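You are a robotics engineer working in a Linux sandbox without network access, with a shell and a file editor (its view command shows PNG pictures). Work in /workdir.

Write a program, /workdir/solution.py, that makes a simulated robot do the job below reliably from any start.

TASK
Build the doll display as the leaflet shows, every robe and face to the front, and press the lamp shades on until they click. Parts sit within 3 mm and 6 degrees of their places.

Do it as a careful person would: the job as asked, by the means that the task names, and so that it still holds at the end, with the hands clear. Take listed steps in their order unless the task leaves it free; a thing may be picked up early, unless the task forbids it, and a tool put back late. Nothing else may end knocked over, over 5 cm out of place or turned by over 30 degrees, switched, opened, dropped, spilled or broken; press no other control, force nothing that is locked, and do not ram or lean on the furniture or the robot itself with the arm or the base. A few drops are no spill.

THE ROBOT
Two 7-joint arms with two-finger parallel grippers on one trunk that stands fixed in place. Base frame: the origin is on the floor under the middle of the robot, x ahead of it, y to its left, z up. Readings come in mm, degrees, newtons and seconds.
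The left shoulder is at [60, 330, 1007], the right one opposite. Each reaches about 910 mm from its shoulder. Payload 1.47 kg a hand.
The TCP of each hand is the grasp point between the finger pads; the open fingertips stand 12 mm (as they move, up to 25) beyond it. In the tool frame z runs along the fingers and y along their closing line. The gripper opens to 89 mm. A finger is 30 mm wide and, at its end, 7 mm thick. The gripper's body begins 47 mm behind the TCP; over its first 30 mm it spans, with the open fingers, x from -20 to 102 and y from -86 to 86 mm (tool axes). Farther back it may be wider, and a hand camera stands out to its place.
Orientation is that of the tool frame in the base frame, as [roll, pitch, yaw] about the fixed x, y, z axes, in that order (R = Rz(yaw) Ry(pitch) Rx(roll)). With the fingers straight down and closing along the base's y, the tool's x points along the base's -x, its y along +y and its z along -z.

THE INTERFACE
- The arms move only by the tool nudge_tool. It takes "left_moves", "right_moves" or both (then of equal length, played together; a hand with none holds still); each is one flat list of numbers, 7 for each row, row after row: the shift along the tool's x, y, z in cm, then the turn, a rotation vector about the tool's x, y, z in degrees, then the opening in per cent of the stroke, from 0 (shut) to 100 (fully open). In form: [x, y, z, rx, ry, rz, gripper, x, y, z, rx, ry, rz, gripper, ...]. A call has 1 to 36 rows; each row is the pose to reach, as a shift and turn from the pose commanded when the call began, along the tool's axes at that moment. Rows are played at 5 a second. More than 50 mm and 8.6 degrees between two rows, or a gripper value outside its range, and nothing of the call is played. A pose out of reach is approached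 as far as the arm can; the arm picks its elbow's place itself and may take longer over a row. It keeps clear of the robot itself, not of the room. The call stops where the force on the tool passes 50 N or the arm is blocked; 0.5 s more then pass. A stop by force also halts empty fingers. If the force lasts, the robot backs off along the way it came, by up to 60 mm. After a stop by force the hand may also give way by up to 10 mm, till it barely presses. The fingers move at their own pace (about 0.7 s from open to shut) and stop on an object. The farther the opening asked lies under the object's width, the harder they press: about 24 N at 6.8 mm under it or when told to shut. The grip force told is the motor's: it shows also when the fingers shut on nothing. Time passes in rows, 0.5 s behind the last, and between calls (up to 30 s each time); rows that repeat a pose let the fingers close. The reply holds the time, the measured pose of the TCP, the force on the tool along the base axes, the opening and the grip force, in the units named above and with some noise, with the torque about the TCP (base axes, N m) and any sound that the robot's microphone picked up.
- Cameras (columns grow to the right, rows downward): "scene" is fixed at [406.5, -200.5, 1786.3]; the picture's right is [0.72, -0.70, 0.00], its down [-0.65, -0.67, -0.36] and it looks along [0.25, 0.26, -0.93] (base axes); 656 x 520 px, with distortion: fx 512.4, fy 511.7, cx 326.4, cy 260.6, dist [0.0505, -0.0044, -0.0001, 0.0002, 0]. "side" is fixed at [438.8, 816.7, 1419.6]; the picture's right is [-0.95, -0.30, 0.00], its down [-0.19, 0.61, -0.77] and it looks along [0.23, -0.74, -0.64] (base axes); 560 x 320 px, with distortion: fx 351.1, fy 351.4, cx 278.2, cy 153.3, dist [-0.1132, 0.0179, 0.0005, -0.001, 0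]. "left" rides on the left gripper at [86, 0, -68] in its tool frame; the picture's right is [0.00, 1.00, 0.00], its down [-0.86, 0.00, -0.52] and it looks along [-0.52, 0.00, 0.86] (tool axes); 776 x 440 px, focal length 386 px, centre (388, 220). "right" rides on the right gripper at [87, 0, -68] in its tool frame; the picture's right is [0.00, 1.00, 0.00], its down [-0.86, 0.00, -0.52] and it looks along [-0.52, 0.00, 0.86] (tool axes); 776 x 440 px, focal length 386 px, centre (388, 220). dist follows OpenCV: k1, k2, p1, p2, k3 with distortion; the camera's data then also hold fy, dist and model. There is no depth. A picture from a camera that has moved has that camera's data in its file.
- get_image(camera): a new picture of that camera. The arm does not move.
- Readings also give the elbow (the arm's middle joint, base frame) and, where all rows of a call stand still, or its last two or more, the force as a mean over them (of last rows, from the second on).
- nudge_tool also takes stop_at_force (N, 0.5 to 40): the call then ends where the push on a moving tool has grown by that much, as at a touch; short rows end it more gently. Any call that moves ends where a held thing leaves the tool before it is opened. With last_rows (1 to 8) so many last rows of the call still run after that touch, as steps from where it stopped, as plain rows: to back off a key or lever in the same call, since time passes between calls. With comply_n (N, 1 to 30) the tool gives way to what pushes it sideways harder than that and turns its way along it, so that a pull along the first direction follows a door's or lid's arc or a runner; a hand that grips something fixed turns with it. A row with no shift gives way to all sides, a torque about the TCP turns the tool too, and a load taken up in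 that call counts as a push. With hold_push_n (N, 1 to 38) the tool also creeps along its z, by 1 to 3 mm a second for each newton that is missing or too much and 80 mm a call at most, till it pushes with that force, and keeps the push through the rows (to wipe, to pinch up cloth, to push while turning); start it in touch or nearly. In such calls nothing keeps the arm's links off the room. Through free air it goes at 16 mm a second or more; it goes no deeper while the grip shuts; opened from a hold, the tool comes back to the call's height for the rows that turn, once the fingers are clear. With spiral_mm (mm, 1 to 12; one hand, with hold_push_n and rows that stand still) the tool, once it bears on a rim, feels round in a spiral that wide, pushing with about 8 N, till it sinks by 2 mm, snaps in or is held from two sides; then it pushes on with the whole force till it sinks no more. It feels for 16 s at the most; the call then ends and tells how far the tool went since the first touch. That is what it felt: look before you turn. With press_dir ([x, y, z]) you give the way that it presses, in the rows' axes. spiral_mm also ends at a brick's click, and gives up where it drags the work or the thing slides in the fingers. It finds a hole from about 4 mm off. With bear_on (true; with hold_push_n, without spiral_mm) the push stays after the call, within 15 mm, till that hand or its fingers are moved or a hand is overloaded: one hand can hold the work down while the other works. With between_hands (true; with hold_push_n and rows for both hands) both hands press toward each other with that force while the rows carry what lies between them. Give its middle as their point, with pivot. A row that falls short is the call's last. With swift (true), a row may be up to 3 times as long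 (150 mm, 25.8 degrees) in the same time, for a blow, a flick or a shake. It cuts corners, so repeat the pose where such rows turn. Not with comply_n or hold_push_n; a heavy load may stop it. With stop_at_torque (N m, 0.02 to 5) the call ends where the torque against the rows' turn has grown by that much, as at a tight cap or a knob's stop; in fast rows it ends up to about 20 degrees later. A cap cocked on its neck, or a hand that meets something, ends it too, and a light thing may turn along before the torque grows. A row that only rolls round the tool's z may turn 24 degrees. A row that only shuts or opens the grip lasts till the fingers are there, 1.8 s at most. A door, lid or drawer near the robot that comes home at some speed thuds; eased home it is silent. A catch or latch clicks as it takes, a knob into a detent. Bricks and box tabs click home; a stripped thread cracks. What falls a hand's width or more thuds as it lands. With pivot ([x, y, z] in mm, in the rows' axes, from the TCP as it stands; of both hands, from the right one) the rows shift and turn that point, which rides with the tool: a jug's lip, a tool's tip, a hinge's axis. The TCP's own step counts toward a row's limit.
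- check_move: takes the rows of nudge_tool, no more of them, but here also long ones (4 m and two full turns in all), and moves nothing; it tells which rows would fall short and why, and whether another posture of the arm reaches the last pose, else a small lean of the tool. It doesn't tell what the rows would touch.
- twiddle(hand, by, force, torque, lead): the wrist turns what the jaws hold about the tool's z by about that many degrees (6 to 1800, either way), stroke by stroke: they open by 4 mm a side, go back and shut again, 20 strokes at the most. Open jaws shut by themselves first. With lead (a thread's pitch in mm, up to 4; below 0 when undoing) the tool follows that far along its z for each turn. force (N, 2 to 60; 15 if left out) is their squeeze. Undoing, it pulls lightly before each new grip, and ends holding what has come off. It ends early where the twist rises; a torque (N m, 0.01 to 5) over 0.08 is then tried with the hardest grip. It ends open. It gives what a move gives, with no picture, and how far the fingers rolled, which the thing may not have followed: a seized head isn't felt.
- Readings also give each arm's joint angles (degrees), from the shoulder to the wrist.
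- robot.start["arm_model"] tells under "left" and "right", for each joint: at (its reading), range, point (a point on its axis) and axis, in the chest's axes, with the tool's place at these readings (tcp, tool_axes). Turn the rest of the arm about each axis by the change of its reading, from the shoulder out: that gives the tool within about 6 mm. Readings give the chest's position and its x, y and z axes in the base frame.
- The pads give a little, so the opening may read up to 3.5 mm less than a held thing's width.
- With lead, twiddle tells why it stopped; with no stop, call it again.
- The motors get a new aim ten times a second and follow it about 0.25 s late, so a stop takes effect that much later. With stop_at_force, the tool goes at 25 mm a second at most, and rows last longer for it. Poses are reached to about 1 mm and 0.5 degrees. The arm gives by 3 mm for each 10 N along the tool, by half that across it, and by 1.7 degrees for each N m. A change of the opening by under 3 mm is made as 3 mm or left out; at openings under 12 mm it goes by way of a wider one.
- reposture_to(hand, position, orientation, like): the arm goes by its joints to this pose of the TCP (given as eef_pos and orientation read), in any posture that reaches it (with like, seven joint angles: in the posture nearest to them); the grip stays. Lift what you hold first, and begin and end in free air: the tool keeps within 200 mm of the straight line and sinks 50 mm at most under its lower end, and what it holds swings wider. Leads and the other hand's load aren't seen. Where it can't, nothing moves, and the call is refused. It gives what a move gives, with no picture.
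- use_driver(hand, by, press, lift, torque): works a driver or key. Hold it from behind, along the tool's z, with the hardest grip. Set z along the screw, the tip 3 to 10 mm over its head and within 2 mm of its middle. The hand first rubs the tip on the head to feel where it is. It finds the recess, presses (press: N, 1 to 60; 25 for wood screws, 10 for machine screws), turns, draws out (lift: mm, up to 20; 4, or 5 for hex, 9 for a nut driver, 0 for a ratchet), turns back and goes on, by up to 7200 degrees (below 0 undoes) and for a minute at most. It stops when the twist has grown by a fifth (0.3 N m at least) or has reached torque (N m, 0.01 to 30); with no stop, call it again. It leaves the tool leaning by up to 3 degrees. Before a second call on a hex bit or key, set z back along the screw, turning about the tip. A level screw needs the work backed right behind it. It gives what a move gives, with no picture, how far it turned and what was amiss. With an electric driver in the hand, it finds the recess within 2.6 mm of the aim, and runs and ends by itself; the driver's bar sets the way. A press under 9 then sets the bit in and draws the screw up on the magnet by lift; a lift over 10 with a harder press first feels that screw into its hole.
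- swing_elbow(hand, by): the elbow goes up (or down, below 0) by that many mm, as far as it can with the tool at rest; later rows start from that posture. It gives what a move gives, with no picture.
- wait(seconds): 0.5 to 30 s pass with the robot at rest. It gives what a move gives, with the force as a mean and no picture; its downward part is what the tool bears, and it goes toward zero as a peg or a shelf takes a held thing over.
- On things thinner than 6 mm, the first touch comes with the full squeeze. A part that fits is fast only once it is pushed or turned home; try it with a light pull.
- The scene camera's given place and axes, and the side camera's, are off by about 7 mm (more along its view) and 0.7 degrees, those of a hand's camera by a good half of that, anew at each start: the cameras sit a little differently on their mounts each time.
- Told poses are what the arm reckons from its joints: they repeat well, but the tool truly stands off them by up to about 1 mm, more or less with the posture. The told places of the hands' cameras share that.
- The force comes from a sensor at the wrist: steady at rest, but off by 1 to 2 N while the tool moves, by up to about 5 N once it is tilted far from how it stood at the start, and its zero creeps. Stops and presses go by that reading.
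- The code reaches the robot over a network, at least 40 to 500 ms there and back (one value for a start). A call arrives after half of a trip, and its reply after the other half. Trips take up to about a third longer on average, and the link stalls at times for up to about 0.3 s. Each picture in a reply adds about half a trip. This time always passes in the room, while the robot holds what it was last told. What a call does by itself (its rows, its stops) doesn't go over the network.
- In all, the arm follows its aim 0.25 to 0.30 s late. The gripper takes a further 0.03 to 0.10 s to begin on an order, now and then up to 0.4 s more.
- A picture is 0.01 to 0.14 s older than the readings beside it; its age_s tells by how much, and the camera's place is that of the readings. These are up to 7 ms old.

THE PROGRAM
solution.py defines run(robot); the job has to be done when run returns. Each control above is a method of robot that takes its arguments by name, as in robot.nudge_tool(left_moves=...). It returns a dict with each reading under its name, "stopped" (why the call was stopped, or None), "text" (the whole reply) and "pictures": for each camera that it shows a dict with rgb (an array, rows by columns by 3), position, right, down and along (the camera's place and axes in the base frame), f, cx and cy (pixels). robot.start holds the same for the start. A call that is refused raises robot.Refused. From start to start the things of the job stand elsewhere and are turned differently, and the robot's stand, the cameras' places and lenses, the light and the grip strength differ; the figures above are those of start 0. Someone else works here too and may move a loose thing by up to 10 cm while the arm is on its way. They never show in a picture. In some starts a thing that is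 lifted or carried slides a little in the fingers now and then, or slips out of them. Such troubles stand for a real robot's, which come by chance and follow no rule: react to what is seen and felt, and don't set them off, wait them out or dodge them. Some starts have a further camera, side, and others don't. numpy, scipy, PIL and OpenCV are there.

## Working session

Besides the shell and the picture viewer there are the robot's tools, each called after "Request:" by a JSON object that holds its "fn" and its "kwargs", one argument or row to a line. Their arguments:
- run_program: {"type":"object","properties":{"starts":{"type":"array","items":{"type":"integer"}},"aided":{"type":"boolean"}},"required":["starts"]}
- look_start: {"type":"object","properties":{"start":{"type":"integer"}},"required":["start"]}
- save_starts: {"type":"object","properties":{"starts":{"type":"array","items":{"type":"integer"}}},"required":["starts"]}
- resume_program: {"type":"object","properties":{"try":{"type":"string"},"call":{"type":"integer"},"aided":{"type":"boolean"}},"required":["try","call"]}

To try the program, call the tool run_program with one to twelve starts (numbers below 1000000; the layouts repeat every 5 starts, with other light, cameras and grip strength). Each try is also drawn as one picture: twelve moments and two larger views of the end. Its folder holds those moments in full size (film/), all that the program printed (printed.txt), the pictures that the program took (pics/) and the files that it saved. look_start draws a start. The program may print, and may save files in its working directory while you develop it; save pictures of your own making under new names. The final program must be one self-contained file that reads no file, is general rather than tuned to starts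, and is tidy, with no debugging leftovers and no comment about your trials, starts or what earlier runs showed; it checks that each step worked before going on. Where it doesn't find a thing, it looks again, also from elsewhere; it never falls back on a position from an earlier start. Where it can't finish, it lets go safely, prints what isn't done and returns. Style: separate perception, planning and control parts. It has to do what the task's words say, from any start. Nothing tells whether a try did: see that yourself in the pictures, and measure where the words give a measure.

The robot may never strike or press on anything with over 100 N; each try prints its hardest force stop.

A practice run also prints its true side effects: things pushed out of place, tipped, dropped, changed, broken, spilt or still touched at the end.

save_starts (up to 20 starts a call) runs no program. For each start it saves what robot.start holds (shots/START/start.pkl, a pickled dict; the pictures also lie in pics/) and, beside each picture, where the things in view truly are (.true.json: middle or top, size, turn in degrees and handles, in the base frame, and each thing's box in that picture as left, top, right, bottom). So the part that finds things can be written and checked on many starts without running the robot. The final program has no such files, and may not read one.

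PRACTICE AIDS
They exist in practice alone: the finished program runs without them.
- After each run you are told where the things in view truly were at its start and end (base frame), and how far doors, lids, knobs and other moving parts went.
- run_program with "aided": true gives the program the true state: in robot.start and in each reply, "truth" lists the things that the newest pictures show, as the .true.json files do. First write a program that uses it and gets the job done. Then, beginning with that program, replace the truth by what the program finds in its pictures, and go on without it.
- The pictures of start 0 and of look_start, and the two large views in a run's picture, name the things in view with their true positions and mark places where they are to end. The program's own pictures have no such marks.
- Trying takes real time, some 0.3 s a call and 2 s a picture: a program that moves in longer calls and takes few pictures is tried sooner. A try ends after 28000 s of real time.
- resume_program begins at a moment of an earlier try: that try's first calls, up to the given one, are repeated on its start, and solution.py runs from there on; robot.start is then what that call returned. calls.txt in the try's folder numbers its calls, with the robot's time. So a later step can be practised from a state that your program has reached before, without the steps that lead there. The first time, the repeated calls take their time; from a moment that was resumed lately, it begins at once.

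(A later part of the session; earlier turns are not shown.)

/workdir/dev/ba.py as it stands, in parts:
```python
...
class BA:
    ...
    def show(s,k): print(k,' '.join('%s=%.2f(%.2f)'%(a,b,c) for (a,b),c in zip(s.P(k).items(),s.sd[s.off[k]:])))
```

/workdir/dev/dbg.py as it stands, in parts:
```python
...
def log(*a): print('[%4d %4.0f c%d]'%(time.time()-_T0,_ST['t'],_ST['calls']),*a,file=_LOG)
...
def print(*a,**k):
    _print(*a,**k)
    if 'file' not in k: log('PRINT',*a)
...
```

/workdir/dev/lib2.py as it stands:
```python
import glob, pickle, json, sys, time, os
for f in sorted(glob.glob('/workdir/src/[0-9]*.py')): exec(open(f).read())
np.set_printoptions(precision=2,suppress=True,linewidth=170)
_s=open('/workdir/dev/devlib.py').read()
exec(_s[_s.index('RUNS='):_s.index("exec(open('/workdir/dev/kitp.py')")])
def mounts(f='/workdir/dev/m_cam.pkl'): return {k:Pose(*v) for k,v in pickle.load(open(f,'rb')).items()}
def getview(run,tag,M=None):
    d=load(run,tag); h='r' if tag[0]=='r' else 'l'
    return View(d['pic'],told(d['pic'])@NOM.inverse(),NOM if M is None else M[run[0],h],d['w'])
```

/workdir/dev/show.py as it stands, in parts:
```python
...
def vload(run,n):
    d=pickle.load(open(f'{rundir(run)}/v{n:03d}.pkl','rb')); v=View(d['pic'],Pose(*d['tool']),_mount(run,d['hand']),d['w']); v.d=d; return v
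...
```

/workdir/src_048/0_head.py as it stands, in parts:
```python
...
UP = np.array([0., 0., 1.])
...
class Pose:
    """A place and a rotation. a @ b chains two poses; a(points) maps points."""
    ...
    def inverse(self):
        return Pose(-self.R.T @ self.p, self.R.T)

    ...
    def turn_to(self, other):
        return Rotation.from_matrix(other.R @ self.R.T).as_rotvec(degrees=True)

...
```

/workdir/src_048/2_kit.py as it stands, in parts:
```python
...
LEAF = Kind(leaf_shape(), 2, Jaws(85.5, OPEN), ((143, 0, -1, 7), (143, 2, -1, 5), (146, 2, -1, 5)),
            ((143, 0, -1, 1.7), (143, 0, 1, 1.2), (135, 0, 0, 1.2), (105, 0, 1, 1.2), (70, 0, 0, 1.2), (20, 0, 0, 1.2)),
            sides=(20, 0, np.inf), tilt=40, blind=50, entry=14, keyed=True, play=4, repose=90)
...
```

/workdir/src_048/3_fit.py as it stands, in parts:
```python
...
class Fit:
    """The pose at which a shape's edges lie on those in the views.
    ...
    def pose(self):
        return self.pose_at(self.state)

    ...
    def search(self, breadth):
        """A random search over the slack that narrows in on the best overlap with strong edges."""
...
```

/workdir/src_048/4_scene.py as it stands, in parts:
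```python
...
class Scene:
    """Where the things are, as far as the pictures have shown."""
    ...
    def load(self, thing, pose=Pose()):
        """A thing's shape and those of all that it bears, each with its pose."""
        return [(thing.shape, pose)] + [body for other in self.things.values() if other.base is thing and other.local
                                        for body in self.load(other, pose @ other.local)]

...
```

View /tmp/a.png

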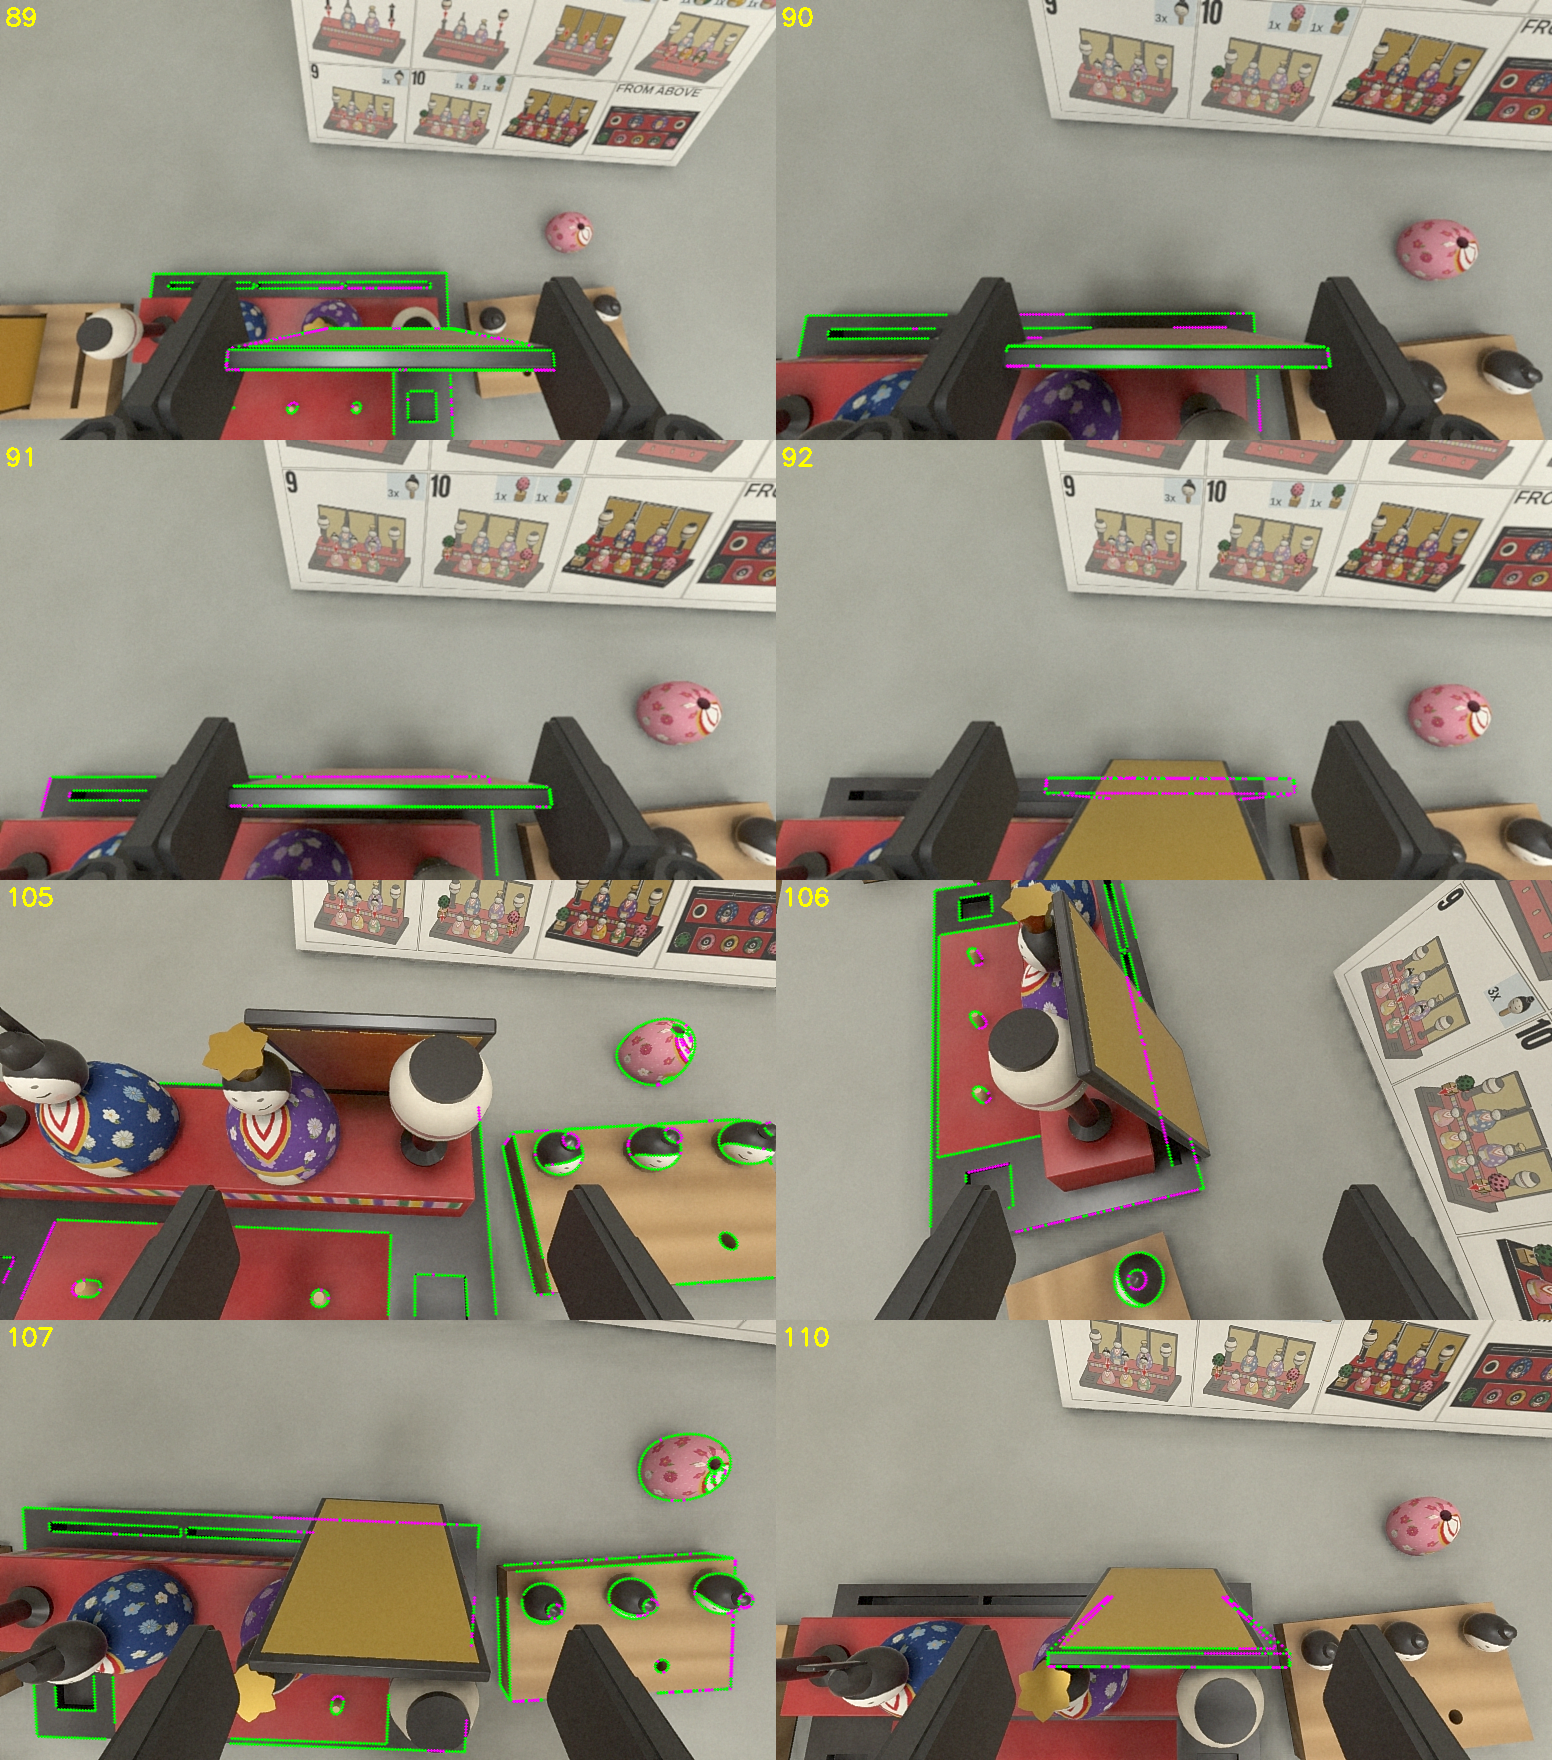

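```bash
cd /workdir; python3 - <<'P'
import re,glob,collections,numpy as np
D=collections.defaultdict(list); H=[]
for f in sorted(glob.glob('runs/0[34][0-9]_*/log.txt')):
    L=open(f).read().split('\n'); cur=None
    for l in L:
        m=re.search(r'insert (.*) goal .* sink ([-\d.]+)',l)
        if m: cur=m.group(1).split()[-1],float(m.group(2))
        m=re.search(r'inserted, tool-goal \[(.*?)\] F \[(.*?)\]',l)
        if m and cur: D[cur[0],cur[1]>1].append((float(m.group(1).split()[2]),f[5:-8]))
        m=re.search(r'fit (\w+) leaf held \[(\d+)\] (\w+) ([\d.]+)/(\d+) d \[(.*?)\] \[(.*?)\]',l)
        if m:
            d=np.array(m.group(6).split(),float); r=np.array(m.group(7).split(),float)
            H.append((f[5:-8],m.group(1),int(m.group(2)),m.group(3),float(m.group(4)),int(m.group(5)),d,r))
for k,v in D.items():
    z=np.array([a for a,_ in v]); print(k,len(z),np.percentile(z,[0,1,5,50,95,99,100]).round(1),[(a,b) for a,b in sorted(v)[:3]])
print(len(H))
for h in H:
    if np.abs(h[7]).max()>0.9 or np.linalg.norm(h[6])>2.5 or h[4]<0.7: print(*h)
P
```

```text
('leaf', False) 51 [-7.6 -5.  -1.6 -0.2 20.2 23.8 26. ] [(-7.6, '048_start105'), (-2.5, '047_start97'), (-1.6, '047_start97')]
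('leaf', True) 94 [-0.7 -0.6 -0.4  7.6 29.3 29.7 29.8] [(-0.7, '044_start90'), (-0.6, '047_start98'), (-0.5, '044_start90')]
('step', False) 20 [-2.1 -2.1 -2.  -0.7 18.1 19.2 19.5] [(-2.1, '047_start97'), (-2.0, '048_start104'), (-1.4, '045_start93')]
('body', False) 78 [-0.7 -0.7 -0.5 -0.   0.5 15.7 17. ] [(-0.7, '045_start91'), (-0.7, '048_start102'), (-0.6, '047_start97')]
('head', False) 77 [-2.5 -2.1 -1.3  0.   0.6  0.8  1. ] [(-2.5, '048_start105'), (-2.0, '048_start103'), (-1.5, '045_start92')]
('stem', False) 34 [-2.2 -2.1 -1.6 -0.6  0.1  0.2  0.2] [(-2.2, '047_start97'), (-1.9, '047_start100'), (-1.5, '045_start93')]
('shade', False) 34 [0.1 0.2 0.6 1.3 1.6 1.8 1.9] [(0.1, '048_start103'), (0.5, '048_start107'), (0.7, '048_start105')]
('tree', False) 43 [-2.3 -2.2 -1.7 -0.8 12.8 13.  13. ] [(-2.3, '047_start98'), (-2.0, '045_start93'), (-1.7, '048_start106')]
897
032_start35 left 80 OK 0.9 447 [-0.6  0.3 -3.7] [ 0.2  0.2 -0.5]
032_start39 right 70 OK 0.92 393 [-0.5 -0.6 -9.2] [ 0.  -0.1  0. ]
036_start45 left 77 OK 0.83 449 [ 1.3  0.1 -6.8] [-0.  -0.4 -0.3]
036_start46 left 92 OK 0.91 489 [-0.2 -0.1 -2.9] [ 0.  -0.   0.1]
036_start48 right 71 OK 0.88 450 [-0.1  0.5 -6.4] [-0.   0.  -0.3]
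036_start48 right 72 OK 0.87 422 [-0.1  0.4 -5.9] [ 0.1  0.  -0.1]
036_start51 left 76 OK 0.92 476 [-1.1  0.  -6.6] [ 0.  -0.3 -0. ]
038_start60 right 161 OK 0.91 464 [ 0.5  0.1 -4.9] [ 0.   0.2 -0. ]
041_start74 middle 191 OK 0.95 414 [0.1 0.4 0.2] [-0.  -2.6 -0. ]
041_start76 middle 153 OK 0.99 560 [ 0.9 -8.1  0. ] [-0.1  3.1 -0. ]
042_start77 right 70 OK 0.88 398 [-0.1 -0.  -5. ] [ 0.   0.1 -0.2]
042_start77 right 71 OK 0.94 420 [ 0.4  1.2 -2.3] [-0.   0.1  0.1]
042_start79 middle 82 OK 0.95 480 [-1.5  0.4 -5.5] [-0.2 -0.5  0.1]
042_start79 middle 83 OK 0.93 443 [-2.  -0.2 -5. ] [ 0.  -0.8  0. ]
042_start83 middle 92 OK 0.82 426 [-0.4 -0.6 -0.1] [0.1 2.4 0. ]
042_start84 right 89 OK 0.9 461 [-0.3 -0.4 -4.8] [0. 0. 0.]
042_start84 left 99 OK 0.96 515 [-0.4  0.1 -6.2] [0.  0.2 0.1]
043_start87 left 28 OK 0.69 364 [-0.2  0.1  0. ] [ 0.   0.1 -0.1]
043_start89 right 29 OK 0.9 314 [ 6.   4.2 10.6] [0.  0.1 0.1]
043_start89 right 30 OK 0.84 269 [ -9.7 -14.4   0.2] [-4.2  4.1 -0.3]
044_start87 right 16 OK 0.86 405 [ 0.1 -0.  -7.5] [-0.  -0.1 -0.1]
045_start91 middle 89 OK 0.91 289 [-5.6 -0.  -1.6] [ 0.  -2.4  0. ]
045_start91 middle 118 OK 0.83 267 [ 0.4  3.8 -0. ] [-1.4  0.1  0.2]
045_start91 middle 149 OK 0.8 275 [ 6.2 -4.   8.9] [0.4 0.4 0.1]
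045_start91 middle 150 OK 0.77 263 [-0.2  1.9 11.8] [-0.1 -0.3 -0.3]
045_start91 middle 151 OK 0.58 282 [-0.   0.2 -0.2] [ 0.  -0.3  0.2]
045_start91 middle 152 OK 0.61 272 [-0.2  0.8  5. ] [0.1 0.2 0.1]
045_start91 middle 153 OK 0.65 282 [ 0.1 -0.4 -2.2] [-0.  -0.2 -0. ]
045_start91 middle 154 OK 0.57 273 [-0.   0.1 -0. ] [ 0. -0. -0.]
045_start91 middle 155 OK 0.64 279 [ 0.  -0.1 -0. ] [-0.  0. -0.]
045_start91 middle 156 OK 0.55 271 [-0.   0.2 -0. ] [ 0.  -0.1  0. ]
045_start91 middle 157 OK 0.56 278 [ 0.  -0.2 -0. ] [-0.   0.1 -0. ]
045_start91 middle 158 OK 0.55 268 [-0.   0.3 -0. ] [ 0.  -0.1 -0. ]
045_start91 middle 159 OK 0.56 278 [ 0.  -0.2 -0. ] [-0.   0.1 -0. ]
045_start91 middle 160 OK 0.55 268 [-0.   0.2 -0. ] [ 0.  -0.1 -0. ]
045_start91 middle 161 OK 0.56 274 [ 0.  -0.2 -0. ] [0.  0.1 0. ]
045_start91 middle 162 OK 0.56 273 [-0.   0.1 -0. ] [ 0. -0. -0.]
045_start91 middle 163 OK 0.83 289 [-1.5  1.9 20.3] [-0.3  0.1  0. ]
045_start91 middle 164 OK 0.55 263 [ 0.  -0.1  0. ] [ 0.  -0.1 -0. ]
045_start91 middle 165 OK 0.63 261 [-0.3 -0.2 -0. ] [ 0.1  0.  -0. ]
045_start91 middle 166 OK 0.55 262 [-0.   0.4 -0. ] [ 0.  -0.2 -0. ]
045_start91 middle 167 OK 0.55 270 [ 0.  -0.3 -0. ] [0.  0.1 0. ]
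045_start91 middle 168 OK 0.55 263 [-0.   0.3 -0. ] [ 0.  -0.1  0. ]
045_start91 middle 169 OK 0.55 268 [ 0.  -0.3 -0. ] [0.  0.1 0. ]
045_start91 middle 170 OK 0.55 267 [-0.   0.1 -0. ] [ 0. -0.  0.]
045_start91 middle 171 OK 0.67 268 [-0.1 -0.2 -0.4] [ 0.  0. -0.]
045_start91 middle 172 OK 0.57 264 [-0.   0.3 -0. ] [ 0.  -0.1  0. ]
045_start91 middle 173 OK 0.57 267 [ 0.  -0.3  0. ] [ 0.   0.1 -0. ]
045_start92 middle 85 OK 0.92 468 [-0.3 -0.8  2.5] [-0.   0.1 -0. ]
045_start94 middle 85 OK 0.97 345 [-5.4 -0.4 -0.6] [-0.  -2.3 -0.2]
045_start94 middle 114 OK 0.91 340 [ 3.7 14.4  7.7] [-3.8 -0.   0.3]
045_start94 middle 115 OK 0.96 323 [ 0.4 -8.1 -5.6] [ 1.2 -0.2 -0.1]
045_start94 middle 123 OK 0.97 325 [2.7 1.  0.2] [-0.3  1.   0. ]
045_start96 right 71 OK 0.93 414 [ 0.5  0.8 -4.7] [ 0.2  0.1 -0.4]
045_start96 right 72 OK 0.96 414 [-0.7 -0.8 -4. ] [ 0.  -0.2 -0.1]
045_start96 left 81 OK 0.85 447 [ 1.8 -0.1 -5. ] [0.  0.6 0.1]
045_start96 middle 86 OK 0.93 336 [-3.2  1.2 -0.7] [-0.5 -1.2  0. ]
045_start96 middle 87 OK 0.92 335 [-4.9  0.4 -0.7] [-0.2 -2.1 -0. ]
045_start96 middle 89 OK 0.92 329 [-3.9 -1.2 -1.1] [ 0.4 -1.5 -0. ]
047_start101 right 73 OK 0.85 309 [ 0.5 -2.   6.9] [ 0.  -0.  -0.1]
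047_start95 left 77 OK 0.92 488 [-0.6  0.2 -3. ] [ 0.1 -0.  -0. ]
047_start98 middle 115 OK 0.83 338 [-0.2  0.  -2.7] [ 0.   0.1 -0. ]
048_start105 right 90 OK 0.95 330 [-15.2  -5.   -0.1] [ 2.3 -5.8 -0.1]
```

```bash
cd /workdir; cat dev/lib3.py | head -60; ls dev
```

```text
exec(open('/workdir/dev/lib2.py').read())
class A:
    def __init__(s,st,h):
        s.hand=h; s.side=1 if h=='left' else -1; s.chain=Chain(st,h); s.width=OPEN
        s.pose=Pose(st[h+'_eef_pos'],rotation('xyz',*st[h+'_orientation'])); s.joints=np.radians(st[h+'_joint angles'])
def ht(R): return round(np.degrees(np.arctan2(R[0,1],-R[1,1]))),round(np.degrees(np.arcsin(R[2,0])))
def state(run,c):
    import glob
    S=pickle.load(open(glob.glob('/workdir/runs/%s*/state_c%d.pkl'%(run,c))[0],'rb')); sc=Scene(); arms=[A(S['start'],h) for h in('left','right')]
    for n,(base,loc,v) in S['things'].items():
        t=sc.things[n]; t.base={**sc.things,'left':arms[0],'right':arms[1]}.get(base); t.local=loc and Pose(*loc); vars(t).update(v)
    return sc,arms,Planner(sc,arms),S['start']
PAR.pkl
b7.py
b8.py
ba.py
ba2.py
ba_cam.pkl
base.py
crop.py
dbg.py
devlib.py
dg.py
e1.py
e2.py
e3.py
e4.py
ed.py
exp_lean.py
f.sh
f1.py
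f2.py
f3.py
fall.py
g.sh
h1.py
ins.py
kin.py
kitp.py
lg.sh
lib2.py
lib3.py
m0.pkl
m_cam.pkl
m_tool.pkl
mk.sh
mont.py
poses.pkl
r1.py
r2.py
s0_head.py
s1_solids.py
s3_fit.py
sc.py
shove_ctl.txt
shove_plan.txt
show.py
slides.py
sm.sh
sp.py
t1.py
t10.py
t11.py
t12.py
t13.py
t14.py
t15.py
t16.py
t17.py
t18.py
t2.py
t3.py
t4.py
t5.py
t6.py
t7.py
t8.py
t9.py
t_kin.py
th.py
tr.py
u1.py
u2.py
u3.py
u4.py
u6.py
u7.py
u8.py
unw.py
wrap.py
x_arm.py
yaw.py
```

```bash
cd /workdir; cat dev/lib2.py; cat dev/h1.py | head -50; cat dev/show.py
```

```text
import glob, pickle, json, sys, time, os
for f in sorted(glob.glob('/workdir/src/[0-9]*.py')): exec(open(f).read())
np.set_printoptions(precision=2,suppress=True,linewidth=170)
_s=open('/workdir/dev/devlib.py').read()
exec(_s[_s.index('RUNS='):_s.index("exec(open('/workdir/dev/kitp.py')")])
def mounts(f='/workdir/dev/m_cam.pkl'): return {k:Pose(*v) for k,v in pickle.load(open(f,'rb')).items()}
def getview(run,tag,M=None):
    d=load(run,tag); h='r' if tag[0]=='r' else 'l'
    return View(d['pic'],told(d['pic'])@NOM.inverse(),NOM if M is None else M[run[0],h],d['w'])
src=open('/workdir/dev/show.py').read().split("if __name__")[0]; exec(src)
run=sys.argv[1]; name=sys.argv[2]; ns=[int(a) for a in sys.argv[3].split(',')]
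F=fits(run); sc=Scene(); th=sc.things[name]
v0=vload(run,ns[0]); p,R=[(p,R) for nm,n,p,R,s in F if nm==name and n==[ns[0]]][-1]
local=v0.tool.inverse()@Pose(p,R)
for n in ns:
    v=vload(run,n); pose=v.tool@local
    height=pose.inverse()(v.tool.p+8*v.tool.R[:,2])[2]; lean=4 if th.shape.radius<45 else 1
    a=Fit(th.shape,pose,[v],[2.5,1,2.5,lean,1.5*lean,lean],(),v.tool.R,(0,0,height))
    b=Fit(th.shape,pose,[v],[.02]*6,(),v.tool.R,(0,0,height))
    sh=pose.shifted(v.tool.R@[.5,0,0])
    c=Fit(th.shape,sh,[v],[.02]*6,(),v.tool.R,(0,0,height))
    print(n,'loose %.2f fixed %.2f shifted %.2f'%(a.score,b.score,c.score),(a.pose.p-pose.p).round(1),(b.pose.p-pose.p).round(1))
# show.py run n[,n..] [scale] [cols]: views with the fits made on them ; n:name crops to that thing
exec(open('/workdir/dev/lib2.py').read())
def rundir(r): return sorted(glob.glob(f'/workdir/runs/{r}*'))[0]
@lru_cache(None)
def _mount(run,h): return Pose(*pickle.load(open(f"{rundir(run)}/mount_{h}.pkl",'rb')))
def vload(run,n):
    d=pickle.load(open(f'{rundir(run)}/v{n:03d}.pkl','rb')); v=View(d['pic'],Pose(*d['tool']),_mount(run,d['hand']),d['w']); v.d=d; return v
def fits(run):
    f=open(rundir(run)+'/fits.pkl','rb'); L=[]
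    while True:
        try: L.append(pickle.load(f))
        except EOFError: return L
def scene_of(v):
    sc=Scene()
    for t in sc.things.values(): t.local=None; t.base=None
    for n,(p,R,b) in v.d['state'].items(): sc.things[n].put(Pose(p,R),None)
    return sc
if __name__=='__main__':
    run=sys.argv[1]; F=fits(run); ims=[]; scale=float(sys.argv[3]) if len(sys.argv)>3 else 1; size=None
    for a in sys.argv[2].split(','):
        n,_,name=a.partition(':'); n=int(n); v=vload(run,n); sc=scene_of(v); it={}
        for nm,ns,p,R,s in F:
            if n in ns and name in nm and (nm not in it or ns[-1]==n): it[nm]=(Outline(sc.things[nm].shape,Pose(p,R),v,sc.bodies(sc.things[nm])),Pose(p,R))
        im=draw(v,list(it.values()),4 if name else scale,15 if name else None); size=size or (name and 500)
        cv2.putText(im,a,(5,25),0,.8,(0,255,255),2); ims.append(im)
    mont(ims,int(sys.argv[4]) if len(sys.argv)>4 else 2,size=size or None)
```

```bash
cd /workdir; cat > dev/h2.py <<'E'
src=open('/workdir/dev/show.py').read().split("if __name__")[0]; exec(src)
import re
part=int(sys.argv[1]); out=[]
logs=sorted(glob.glob('/workdir/runs/04[1-9]_*/log.txt'))[part::2]
sc=Scene()
for f in logs:
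    run=f.split('/')[-2]; seen=set()
    for l in open(f):
        m=re.search(r'fit (\w+ leaf) held \[(\d+)\] (\w+) ([\d.]+)/(\d+) d \[(.*?)\] \[(.*?)\]',l)
        if not m or m.group(2) in seen: continue
        seen.add(m.group(2)); n=int(m.group(2))
        if run=='045_start91' and n>150: continue
        try: v=vload(run,n)
        except Exception as e: continue
        p,R,b=v.d['state'][m.group(1)]; pose=Pose(p,R)
        pivot=pose.inverse()(v.tool.p+8*v.tool.R[:,2])*UP; slack=np.array([3,1,3,1,1.5,1]); res=[]
        for sh,tu in (0.12,0.12),(1,0.12),(0.12,1),(1,1),(3.5,3.5),(3.5,0.12):
            fit=Fit(LEAF.shape,pose,[v],np.repeat([sh,tu],3)*slack,(),v.tool.R,pivot)
            res.append((sh,tu,fit.score,fit.count,sum(len(o.points) for o,_ in fit.outlines),fit.pose.p-pose.p,pose.turn_to(fit.pose),fit.pose(pivot)-pose(pivot)))
            if sh==tu==0.12 and fit.score>0.95: break
        eye=pose.inverse()(v.camera.p)
        out.append((run,n,m.group(1),eye,res))
pickle.dump(out,open('/tmp/h2_%d.pkl'%part,'wb'))
E
export OMP_NUM_THREADS=1; time (python3 dev/h2.py 0 & python3 dev/h2.py 1; wait); python3 - <<'P'
import pickle,numpy as np
np.set_printoptions(precision=1,suppress=True,linewidth=170)
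O=sum([pickle.load(open('/tmp/h2_%d.pkl'%k,'rb')) for k in (0,1)],[]); print(len(O))
for run,n,name,eye,res in O:
    if (run,n) in [('048_start105',89),('048_start105',90),('047_start101',73),('047_start98',115),('041_start76',153),('042_start83',92),('045_start92',85),('042_start84',99),('045_start96',71)]:
        print(run,n,name,eye)
        for r in res: print('   ',r[0],r[1],'%.2f'%r[2],*r[3:])
P
```

```text
485
042_start83 92 middle leaf [ 37.8   2.  257.5]
    0.12 0.12 0.41 220 536 [-0.1 -0.5 -0.3] [-0.5  0.1  0. ] [ 0.2  0.9 -0.3]
    1 0.12 0.42 226 537 [-0.4 -0.2  0.7] [-0.6  0.1  0. ] [-0.1  1.3  0.7]
    0.12 1 0.40 215 535 [-0.2 -0.5 -0.2] [-0.5  0.2 -0. ] [ 0.2  0.9 -0.2]
    1 1 0.82 426 522 [-0.4 -0.6 -0.1] [-2.3  0.6  0. ] [ 1.1  5.6 -0.2]
    3.5 3.5 0.83 434 521 [-0.4 -0.6  0. ] [-2.3  0.5  0. ] [ 1.   5.7 -0.1]
    3.5 0.12 0.62 302 484 [ -0.2   0.3 -12.5] [-0.5  0.1  0. ] [  0.1   1.6 -12.5]
047_start101 73 right leaf [  0.2   1.2 265.8]
    0.12 0.12 0.67 235 353 [0.5 0.1 0.2] [0.  0.  0.2] [0.5 0.  0.2]
    1 0.12 0.85 309 364 [ 0.5 -2.   6.9] [-0.   0.  -0.1] [ 0.5 -2.   6.9]
    0.12 1 0.81 280 344 [-6.4 -0.9  0.1] [-0.3  2.6 -0.1] [ 0.4  0.  -0. ]
    1 1 0.84 304 363 [-0.9 -3.3  7. ] [-0.5  0.5 -0.1] [ 0.4 -1.9  7. ]
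    3.5 3.5 0.51 322 378 [-2.2 -3.4 12.2] [-1.3  0.9 -0.1] [ 0.2  0.  12.1]
    3.5 0.12 0.88 323 365 [ 0.5 -3.3  9.6] [-0.  0. -0.] [ 0.5 -3.3  9.6]
048_start105 89 right leaf [-10.8  -0.8 260.1]
    0.12 0.12 0.87 442 507 [ 0.2 -0.1 -0.2] [-0.1 -0.1 -0. ] [-0.1 -0.  -0.2]
    1 0.12 0.87 437 500 [ 0.1 -0.1 -1.8] [-0.  -0.2 -0. ] [-0.3  0.  -1.8]
    0.12 1 0.80 439 504 [ 0.1 -1.  -0.2] [-0.4 -0.1 -0. ] [-0.1  0.  -0.2]
    1 1 0.87 435 498 [ 0.1 -1.  -1.7] [-0.5 -0.1 -0. ] [-0.3  0.3 -1.7]
    3.5 3.5 0.95 336 353 [-7.1 -4.2 -1.4] [-1.6  2.8  0. ] [ 0.1 -0.  -1.7]
    3.5 0.12 0.87 436 500 [ 0.1 -0.1 -1.8] [-0.  -0.2 -0. ] [-0.3  0.  -1.8]
048_start105 90 right leaf [-11.2  -0.7 260.3]
    0.12 0.12 0.76 341 449 [ 0.1 -0.  -0. ] [-0.   0.2 -0.1] [ 0.8 -0.  -0.1]
    1 0.12 0.74 323 438 [ 0.1  0.3 -0.8] [-0.   0.2 -0. ] [ 0.7  0.3 -0.8]
    0.12 1 0.69 347 503 [ 0.3  2.8 -0. ] [ 1.1 -0.   0.4] [ 0.2 -0.  -0. ]
    1 1 0.61 374 435 [ -0.3   1.9 -15.1] [ 0.4 -0.3 -0.1] [ -1.1   0.8 -15.1]
    3.5 3.5 0.95 330 347 [-15.2  -5.   -0.1] [-2.   5.9  0. ] [-0.   0.3 -1. ]
    3.5 0.12 0.60 366 432 [ -0.5   1.5 -17.7] [-0.  -0.3 -0.1] [ -1.3   1.6 -17.7]
041_start76 153 middle leaf [121.2   1.6 168.3]
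    0.12 0.12 0.59 341 581 [ 0.4 -2.3 -0.4] [-0.5 -0.1 -0. ] [ 0.1 -1.  -0.4]
    1 0.12 0.53 310 582 [ 0.5 -2.6 -0.7] [ 0.  -0.1  0. ] [ 0.2 -2.6 -0.7]
    0.12 1 0.99 560 566 [ 0.9 -8.1  0. ] [-3.1 -0.3 -0. ] [ 0.  -0.6 -0.2]
    1 1 0.99 559 566 [ 0.9 -8.1  0. ] [-3.  -0.3 -0. ] [ 0.1 -0.7 -0.2]
    3.5 3.5 0.99 559 566 [ 0.9 -8.1  0. ] [-3.  -0.3 -0. ] [ 0.1 -0.7 -0.2]
    3.5 0.12 0.55 311 562 [-0.6 -9.3 -1.7] [-0.1 -0.2  0. ] [-1.1 -9.  -1.7]
042_start84 99 left leaf [ 44.   -0.2 247.6]
    0.12 0.12 0.57 325 572 [ 0.2 -0.1 -0.5] [-0.  -0.1  0. ] [-0.1 -0.  -0.5]
    1 0.12 0.96 515 538 [-0.4  0.1 -6.2] [0.  0.2 0.1] [ 0.   0.  -6.2]
    0.12 1 0.52 301 574 [ 0.5 -0.3 -0.5] [-0.2 -0.2  0.1] [-0.1  0.1 -0.5]
    1 1 0.96 514 538 [-0.4  0.1 -6.1] [0.  0.2 0.1] [ 0.   0.  -6.1]
    3.5 3.5 0.96 515 538 [-0.4  0.1 -6.2] [0.  0.2 0.1] [ 0.   0.  -6.2]
    3.5 0.12 0.96 516 538 [-0.4  0.1 -6.2] [0.  0.1 0.1] [ 0.   0.  -6.2]
045_start92 85 middle leaf [ 11.7  -0.7 261.1]
    0.12 0.12 0.88 445 508 [-0.  -0.   0.3] [-0.  0.  0.] [-0.  -0.   0.3]
    1 0.12 0.92 468 508 [-0.3 -0.8  2.5] [-0.   0.1 -0. ] [-0.1 -0.8  2.5]
    0.12 1 0.88 448 508 [-0.  -0.6  0.3] [-0.2  0.   0. ] [-0.   0.   0.3]
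    1 1 0.91 459 507 [-0.2 -0.5  1.8] [-0.7  0.1 -0. ] [-0.   1.4  1.8]
    3.5 3.5 0.90 456 508 [-0.3 -1.   2.8] [-1.1  0.1 -0.1] [-0.1  1.8  2.8]
    3.5 0.12 0.91 464 512 [-0.3 -0.9  2.8] [ 0.   0.1 -0. ] [-0.1 -0.9  2.8]
045_start96 71 right leaf [ -8.6   0.9 258.1]
    0.12 0.12 0.54 370 473 [ 0.5  0.1 -0.4] [ 0.   0.  -0.3] [ 0.5  0.  -0.4]
    1 0.12 0.89 397 445 [ 0.5  1.5 -4.2] [-0.  -0.1 -0.3] [ 0.2  1.5 -4.2]
    0.12 1 0.55 396 473 [ 0.5  0.4 -0.3] [ 0.2 -0.  -0.5] [ 0.5  0.  -0.3]
    1 1 0.93 414 444 [ 0.5  0.8 -4.7] [-0.2 -0.1 -0.4] [ 0.2  1.4 -4.7]
    3.5 3.5 0.66 318 485 [-25.1  -4.9  -7.6] [-2.1  9.6 -0.5] [-0.3  0.5 -9.8]
    3.5 0.12 0.88 398 432 [ 0.4  0.7 -8. ] [-0.  -0.2 -0.4] [ 0.   0.8 -8. ]
047_start98 115 middle leaf [  9.5  -4.8 267.1]
    0.12 0.12 0.55 347 420 [ 0.   0.  -0.2] [-0.1  0.   0. ] [ 0.1  0.3 -0.2]
    1 0.12 0.83 338 406 [-0.2  0.  -2.7] [-0.  0. -0.] [-0.1  0.1 -2.7]
    0.12 1 0.55 350 420 [-0.1  0.  -0.2] [-0.1  0.1  0. ] [ 0.1  0.3 -0.2]
    1 1 0.82 332 407 [-1.   0.2 -2.8] [ 0.   0.4 -0. ] [-0.1  0.1 -2.8]
    3.5 3.5 0.52 247 478 [-0.5  9.1  5.4] [ 2.5 -0.7  0.1] [-2.3  2.4  5.3]
    3.5 0.12 0.83 337 408 [-0.2  0.  -3. ] [-0.  0. -0.] [-0.2  0.1 -3. ]
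real	0m36.765s
user	1m10.293s
sys	0m0.952s
```

```bash
cd /workdir; awk '/===== right leaf 1/,/===== left leaf 1/' runs/047_start101/log.txt | cut -c1-200; grep -h "plan .* leaf" runs/04[78]*/log.txt | cut -c19-110 | awk '{print $2,$3,$4,$5,$6,$7}' | sort | uniq -c | sort -k2,2 -k1,1nr | head -60
```

```text
[ 570  480 c288] ===== right leaf 1
[ 571  480 c288]   plan right leaf left (-86,52) (2,55) dais [800.9 -37.6 746. ] -177.5 grip [  0.   -0.  152.8] [180. -55. 180.] 
[ 582  490 c295]   look 69 l [709.2 252.4 938.8] (-86,52) w88.8 ag78
[ 582  490 c295]   fit right leaf  [69] OK 0.99/258 d [-0.1  0.   0. ] [0.  0.2 0.1] at [709.  260.6 746. ] [-0.  -2.8 94.2] 
[ 586  494 c298]   look 70 l [709.6 253.2 898.8] (-86,52) w88.8 ag81
[ 586  494 c298]   fit right leaf  [70] OK 0.93/337 d [-0.  -0.1 -0.3] [ 0. -0. -0.] at [709.  260.5 745.7] [ 0.  -2.9 94.2] 
[ 589  498 c300]    fingers 0 w86.1 [709.9 252.7 899.3] F [-0.6 -0.8 -0.6]
[ 593  501 c301]   lifted [-0.5 -0.7 -1.2]
[ 595  501 c302]   look 71 l [709.5 260.  920.9] (-86,55) w86.1 ag79
[ 595  501 c302]   fit right leaf held [71] OK 0.97/335 d [ 0.  -0.7 -0. ] [ 0. -0.  0.] at [709.1 259.9 767.4] [ 0.  -0.2 94.2] 
[ 604  507 c305]   look 72 l [ 760.6  -39.3 1051. ] (3,55) w86.1 ag83
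[ 604  507 c305]   fit right leaf held [72] OK 0.84/292 d [ 0.1 -0.  -0.3] [-0.  0.  0.] at [761.6 -40.1 897.2] [   0.2    0.1 -177.3] 
[ 604  507 c305]   fit dais  [72] OK 0.92/117 d [ 0.1 -1.3 -0.5] [-0.  0. -0.] at [729.2  48.2 739.5] [-0.   0.   2.4] 
[ 620  516 c309]   look 73 l [800.5 -38.8 920.3] (2,55) w86.1 ag75
[ 620  516 c309]   fit right leaf held [73] OK 0.85/309 d [ 0.5 -2.   6.9] [ 0.  -0.  -0.1] at [801.6 -41.1 773.3] [   0.     0.  -177.6] 
[ 620  516 c309]   fit dais  [72, 73] OK 0.93/201 d [-0.1  0.1 -0. ] [-0.   0.  -0.1] at [729.1  48.3 740. ] [-0.   0.   2.4] 
[ 620  516 c309]   insert right leaf goal [799.7 -36.6 899.9] sink 0.0
[ 635  523 c311]    nudge l 26 {'stop_at_force': 6} [800.1 -37.3 898.8] F [ 0.4 -1.5  0.6]  w86.1 stopped in row 22 (left hand): FORCE; the commanded pose now lies on the row's line, as far along as t
[ 635  523 c311]   inserted, tool-goal [ 0.4 -0.7 -1.1] F [ 0.4 -1.5  0.6]
[ 639  524 c312]    fingers 88.8 w88.8 [800.2 -36.4 898.4] F [ 0.  -0.9 -0.5]
[ 645  526 c314]   look 74 l [800.  -35.7 935.1] (2,55) w88.8 ag77
[ 645  526 c314]   fit right leaf  [74] OK 0.87/231 d [-0.   1.1 -0. ] [ 0.  0. -0.] at [801.2 -38.8 744.9] [   0.1    0.1 -177.6] 
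[ 645  526 c314]   PLACED right leaf seated True turn 0.0
[ 645  526 c314] ===== left leaf 1
      3 left leaf left (89,37) (-1,40) dais
      2 left leaf left (77,37) (-2,40) dais
      2 left leaf left (89,37) (-2,40) dais
      1 left leaf left (-86,38) (2,35) dais
      1 left leaf left (-86,43) (2,40) dais
      1 left leaf left (91,37) (5,40) dais
      1 left leaf left (92,37) (5,40) dais
      6 middle leaf left (-2,52) (-2,52) dais
      3 middle leaf left (-1,52) (-1,52) dais
      2 middle leaf left (-1,47) (-1,47) dais
      2 middle leaf left (-3,52) (-2,52) dais
      2 middle leaf left (-86,48) (2,52) dais
      2 middle leaf left (-88,35) (5,42) dais
      2 middle leaf left (2,52) (2,52) dais
      2 middle leaf left (5,42) (5,42) dais
      2 middle leaf left (77,45) (-2,52) dais
      2 middle leaf left (89,45) (-2,52) dais
      1 middle leaf left (-2,52) (-1,52) dais
      1 middle leaf left (-86,45) (2,52) dais
      1 middle leaf left (-86,45) (3,52) dais
      1 middle leaf left (-88,38) (5,42) dais
      1 middle leaf left (-89,38) (5,42) dais
      1 middle leaf left (2,52) (3,52) dais
      1 middle leaf left (3,52) (3,51) dais
      1 middle leaf left (5,41) (5,42) dais
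      1 middle leaf left (5,42) (5,41) dais
      1 middle leaf left (77,42) (-3,52) dais
      1 middle leaf left (78,42) (-3,52) dais
      1 middle leaf left (88,42) (-2,52) dais
      1 middle leaf left (89,37) (-1,47) dais
      1 middle leaf left (89,40) (-1,47) dais
      1 middle leaf left (89,42) (-1,52) dais
      1 middle leaf left (89,42) (-2,52) dais
      1 middle leaf left (89,45) (-1,52) dais
      1 middle leaf left (90,42) (-1,52) dais
      1 middle leaf left (90,44) (-1,52) dais
      5 right leaf NONE   
      2 right leaf left (-86,52) (2,55) dais
      2 right leaf left (-90,42) (-1,45) dais
      2 right leaf left (-91,42) (-2,45) dais
      2 right leaf left (77,48) (-2,45) dais
      1 right leaf left (-88,52) (5,55) dais
      1 right leaf left (-89,52) (5,55) dais
      1 right leaf left (-91,42) (-1,45) dais
      1 right leaf left (-92,42) (-3,45) dais
      1 right leaf right (-3,68) (-2,55) dais
      1 right leaf right (-4,53) (-2,40) dais
```

```bash
cd /workdir; python3 - <<'P'
import pickle,numpy as np
np.set_printoptions(precision=1,suppress=True,linewidth=170)
O=sum([pickle.load(open('/tmp/h2_%d.pkl'%k,'rb')) for k in (0,1)],[])
def pick(res,e):
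    best=-1
    for r in res[:5]:
        cost=.025*(r[0]+r[1]); m=r[2]*min(1,r[4]/res[0][4])**e-cost
        if .97-cost>best and m>best: best,f=m,r
    return f
for run,n,name,eye,res in O:
    P=[pick(res,e) for e in (0,.5,1)]
    if any(np.linalg.norm(p[5])>1.5 for p in P):
        print(run,n,name[:3],'eye %.0f'%eye[0],'s0 %.2f/%d'%(res[0][2],res[0][4]),' | '.join('%.2f/%d %s'%(p[2],p[4],p[5]) if k==0 or p is not P[k-1] else '=' for k,p in enumerate(P)))
E=np.array([(abs(o[3][0]),o[4][0][2]) for o in O])
for a,b in (0,3),(3,7),(7,14),(14,25),(25,50),(50,200):
    s=E[(E[:,0]>=a)&(E[:,0]<b),1]; print(a,b,len(s),np.percentile(s,[5,25,50]).round(2).tolist() if len(s) else '')
P
```

```text
042_start77 70 rig eye -12 s0 0.67/469 0.88/453 [-0.1 -0.  -5. ] | = | =
042_start77 71 rig eye -13 s0 0.69/451 0.94/446 [ 0.4  1.2 -2.3] | = | =
042_start79 81 mid eye -48 s0 0.99/533 0.99/533 [-0.4 -1.6 -0.7] | = | =
042_start79 82 mid eye -49 s0 0.58/532 0.95/504 [-1.5  0.4 -5.5] | = | =
042_start79 83 mid eye -48 s0 0.53/501 0.93/476 [-2.  -0.2 -5. ] | = | =
044_start87 16 rig eye -46 s0 0.50/508 0.86/469 [ 0.1 -0.  -7.5] | = | =
045_start91 89 mid eye -2 s0 0.85/324 0.91/319 [-5.6 -0.  -1.6] | = | 0.85/324 [ 0.7 -0.  -0. ]
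045_start91 118 mid eye 4 s0 0.55/322 0.83/321 [ 0.4  3.8 -0. ] | = | 0.85/345 [ 5.9 -3.7  9.5]
045_start91 119 mid eye 4 s0 0.85/320 0.94/321 [ 0.1 -2.1 -0. ] | = | =
045_start91 149 mid eye 4 s0 0.59/322 0.80/343 [ 6.2 -4.   8.9] | = | =
045_start91 150 mid eye 3 s0 0.56/309 0.77/341 [-0.2  1.9 11.8] | = | =
045_start93 83 mid eye 3 s0 0.89/356 0.99/358 [-1.5 -0.5 -0.1] | = | =
045_start93 86 mid eye 2 s0 0.88/358 0.96/349 [-1.4 -0.3 -1. ] | = | =
047_start101 73 rig eye 0 s0 0.67/353 0.85/364 [ 0.5 -2.   6.9] | = | =
047_start97 71 rig eye -17 s0 0.85/538 0.88/532 [-0.   0.2 -2. ] | = | 0.85/538 [ 0.  -0.  -0.4]
048_start105 90 rig eye -11 s0 0.76/449 0.95/347 [-15.2  -5.   -0.1] | 0.76/449 [ 0.1 -0.  -0. ] | =
041_start76 153 mid eye 121 s0 0.59/581 0.99/566 [ 0.9 -8.1  0. ] | = | =
042_start84 89 rig eye -16 s0 0.60/534 0.90/511 [-0.3 -0.4 -4.8] | = | =
042_start84 99 lef eye 44 s0 0.57/572 0.96/538 [-0.4  0.1 -6.2] | = | =
043_start89 29 rig eye 5 s0 0.78/331 0.90/350 [ 6.   4.2 10.6] | = | =
043_start89 30 rig eye 5 s0 0.54/315 0.84/319 [ -9.7 -14.4   0.2] | = | =
045_start92 85 mid eye 12 s0 0.88/508 0.92/508 [-0.3 -0.8  2.5] | = | =
045_start94 71 rig eye -5 s0 0.57/368 0.93/364 [ 0.2  0.8 -2.3] | = | =
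045_start94 85 mid eye -1 s0 0.86/358 0.97/354 [-5.4 -0.4 -0.6] | = | =
045_start94 91 mid eye 3 s0 0.90/352 0.95/353 [-1.3 -1.2 -0.1] | = | =
045_start94 92 mid eye 4 s0 0.89/352 0.89/352 [1.6 0.1 0.2] | = | =
045_start94 114 mid eye 4 s0 0.50/358 0.91/374 [ 3.7 14.4  7.7] | = | =
045_start94 115 mid eye 3 s0 0.57/339 0.96/338 [ 0.4 -8.1 -5.6] | = | =
045_start94 123 mid eye 5 s0 0.93/335 0.97/335 [2.7 1.  0.2] | = | =
045_start96 71 rig eye -9 s0 0.54/473 0.93/444 [ 0.5  0.8 -4.7] | = | =
045_start96 72 rig eye -9 s0 0.81/441 0.96/431 [-0.7 -0.8 -4. ] | = | =
045_start96 81 lef eye -26 s0 0.50/543 0.85/527 [ 1.8 -0.1 -5. ] | = | =
045_start96 86 mid eye -6 s0 0.78/361 0.93/362 [-3.2  1.2 -0.7] | = | =
045_start96 87 mid eye -4 s0 0.79/360 0.92/363 [-4.9  0.4 -0.7] | = | =
045_start96 89 mid eye 1 s0 0.87/363 0.92/359 [-3.9 -1.2 -1.1] | = | 0.87/363 [-0.  -0.  -0.1]
047_start95 77 lef eye 33 s0 0.71/535 0.92/533 [-0.6  0.2 -3. ] | = | =
047_start95 87 mid eye 19 s0 0.72/508 0.76/512 [-0.3  0.6  1.6] | = | =
047_start98 101 rig eye 12 s0 0.83/489 0.92/485 [-0.  -0.3 -1.5] | = | =
047_start98 109 lef eye 23 s0 0.89/490 0.91/490 [-1.7  0.3 -0.4] | = | =
047_start98 115 mid eye 10 s0 0.55/420 0.83/406 [-0.2  0.  -2.7] | = | =
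048_start106 70 rig eye 8 s0 0.83/414 0.92/416 [-0.3 -0.9  1.4] | = | =
048_start106 71 rig eye 8 s0 0.93/418 0.96/423 [-0.1 -0.2  2.4] | = | =
0 3 26 [0.8, 0.86, 0.91]
3 7 121 [0.57, 0.9, 0.93]
7 14 41 [0.67, 0.83, 0.87]
14 25 72 [0.74, 0.85, 0.89]
25 50 208 [0.79, 0.88, 0.92]
50 200 17 [0.77, 0.83, 0.88]
```

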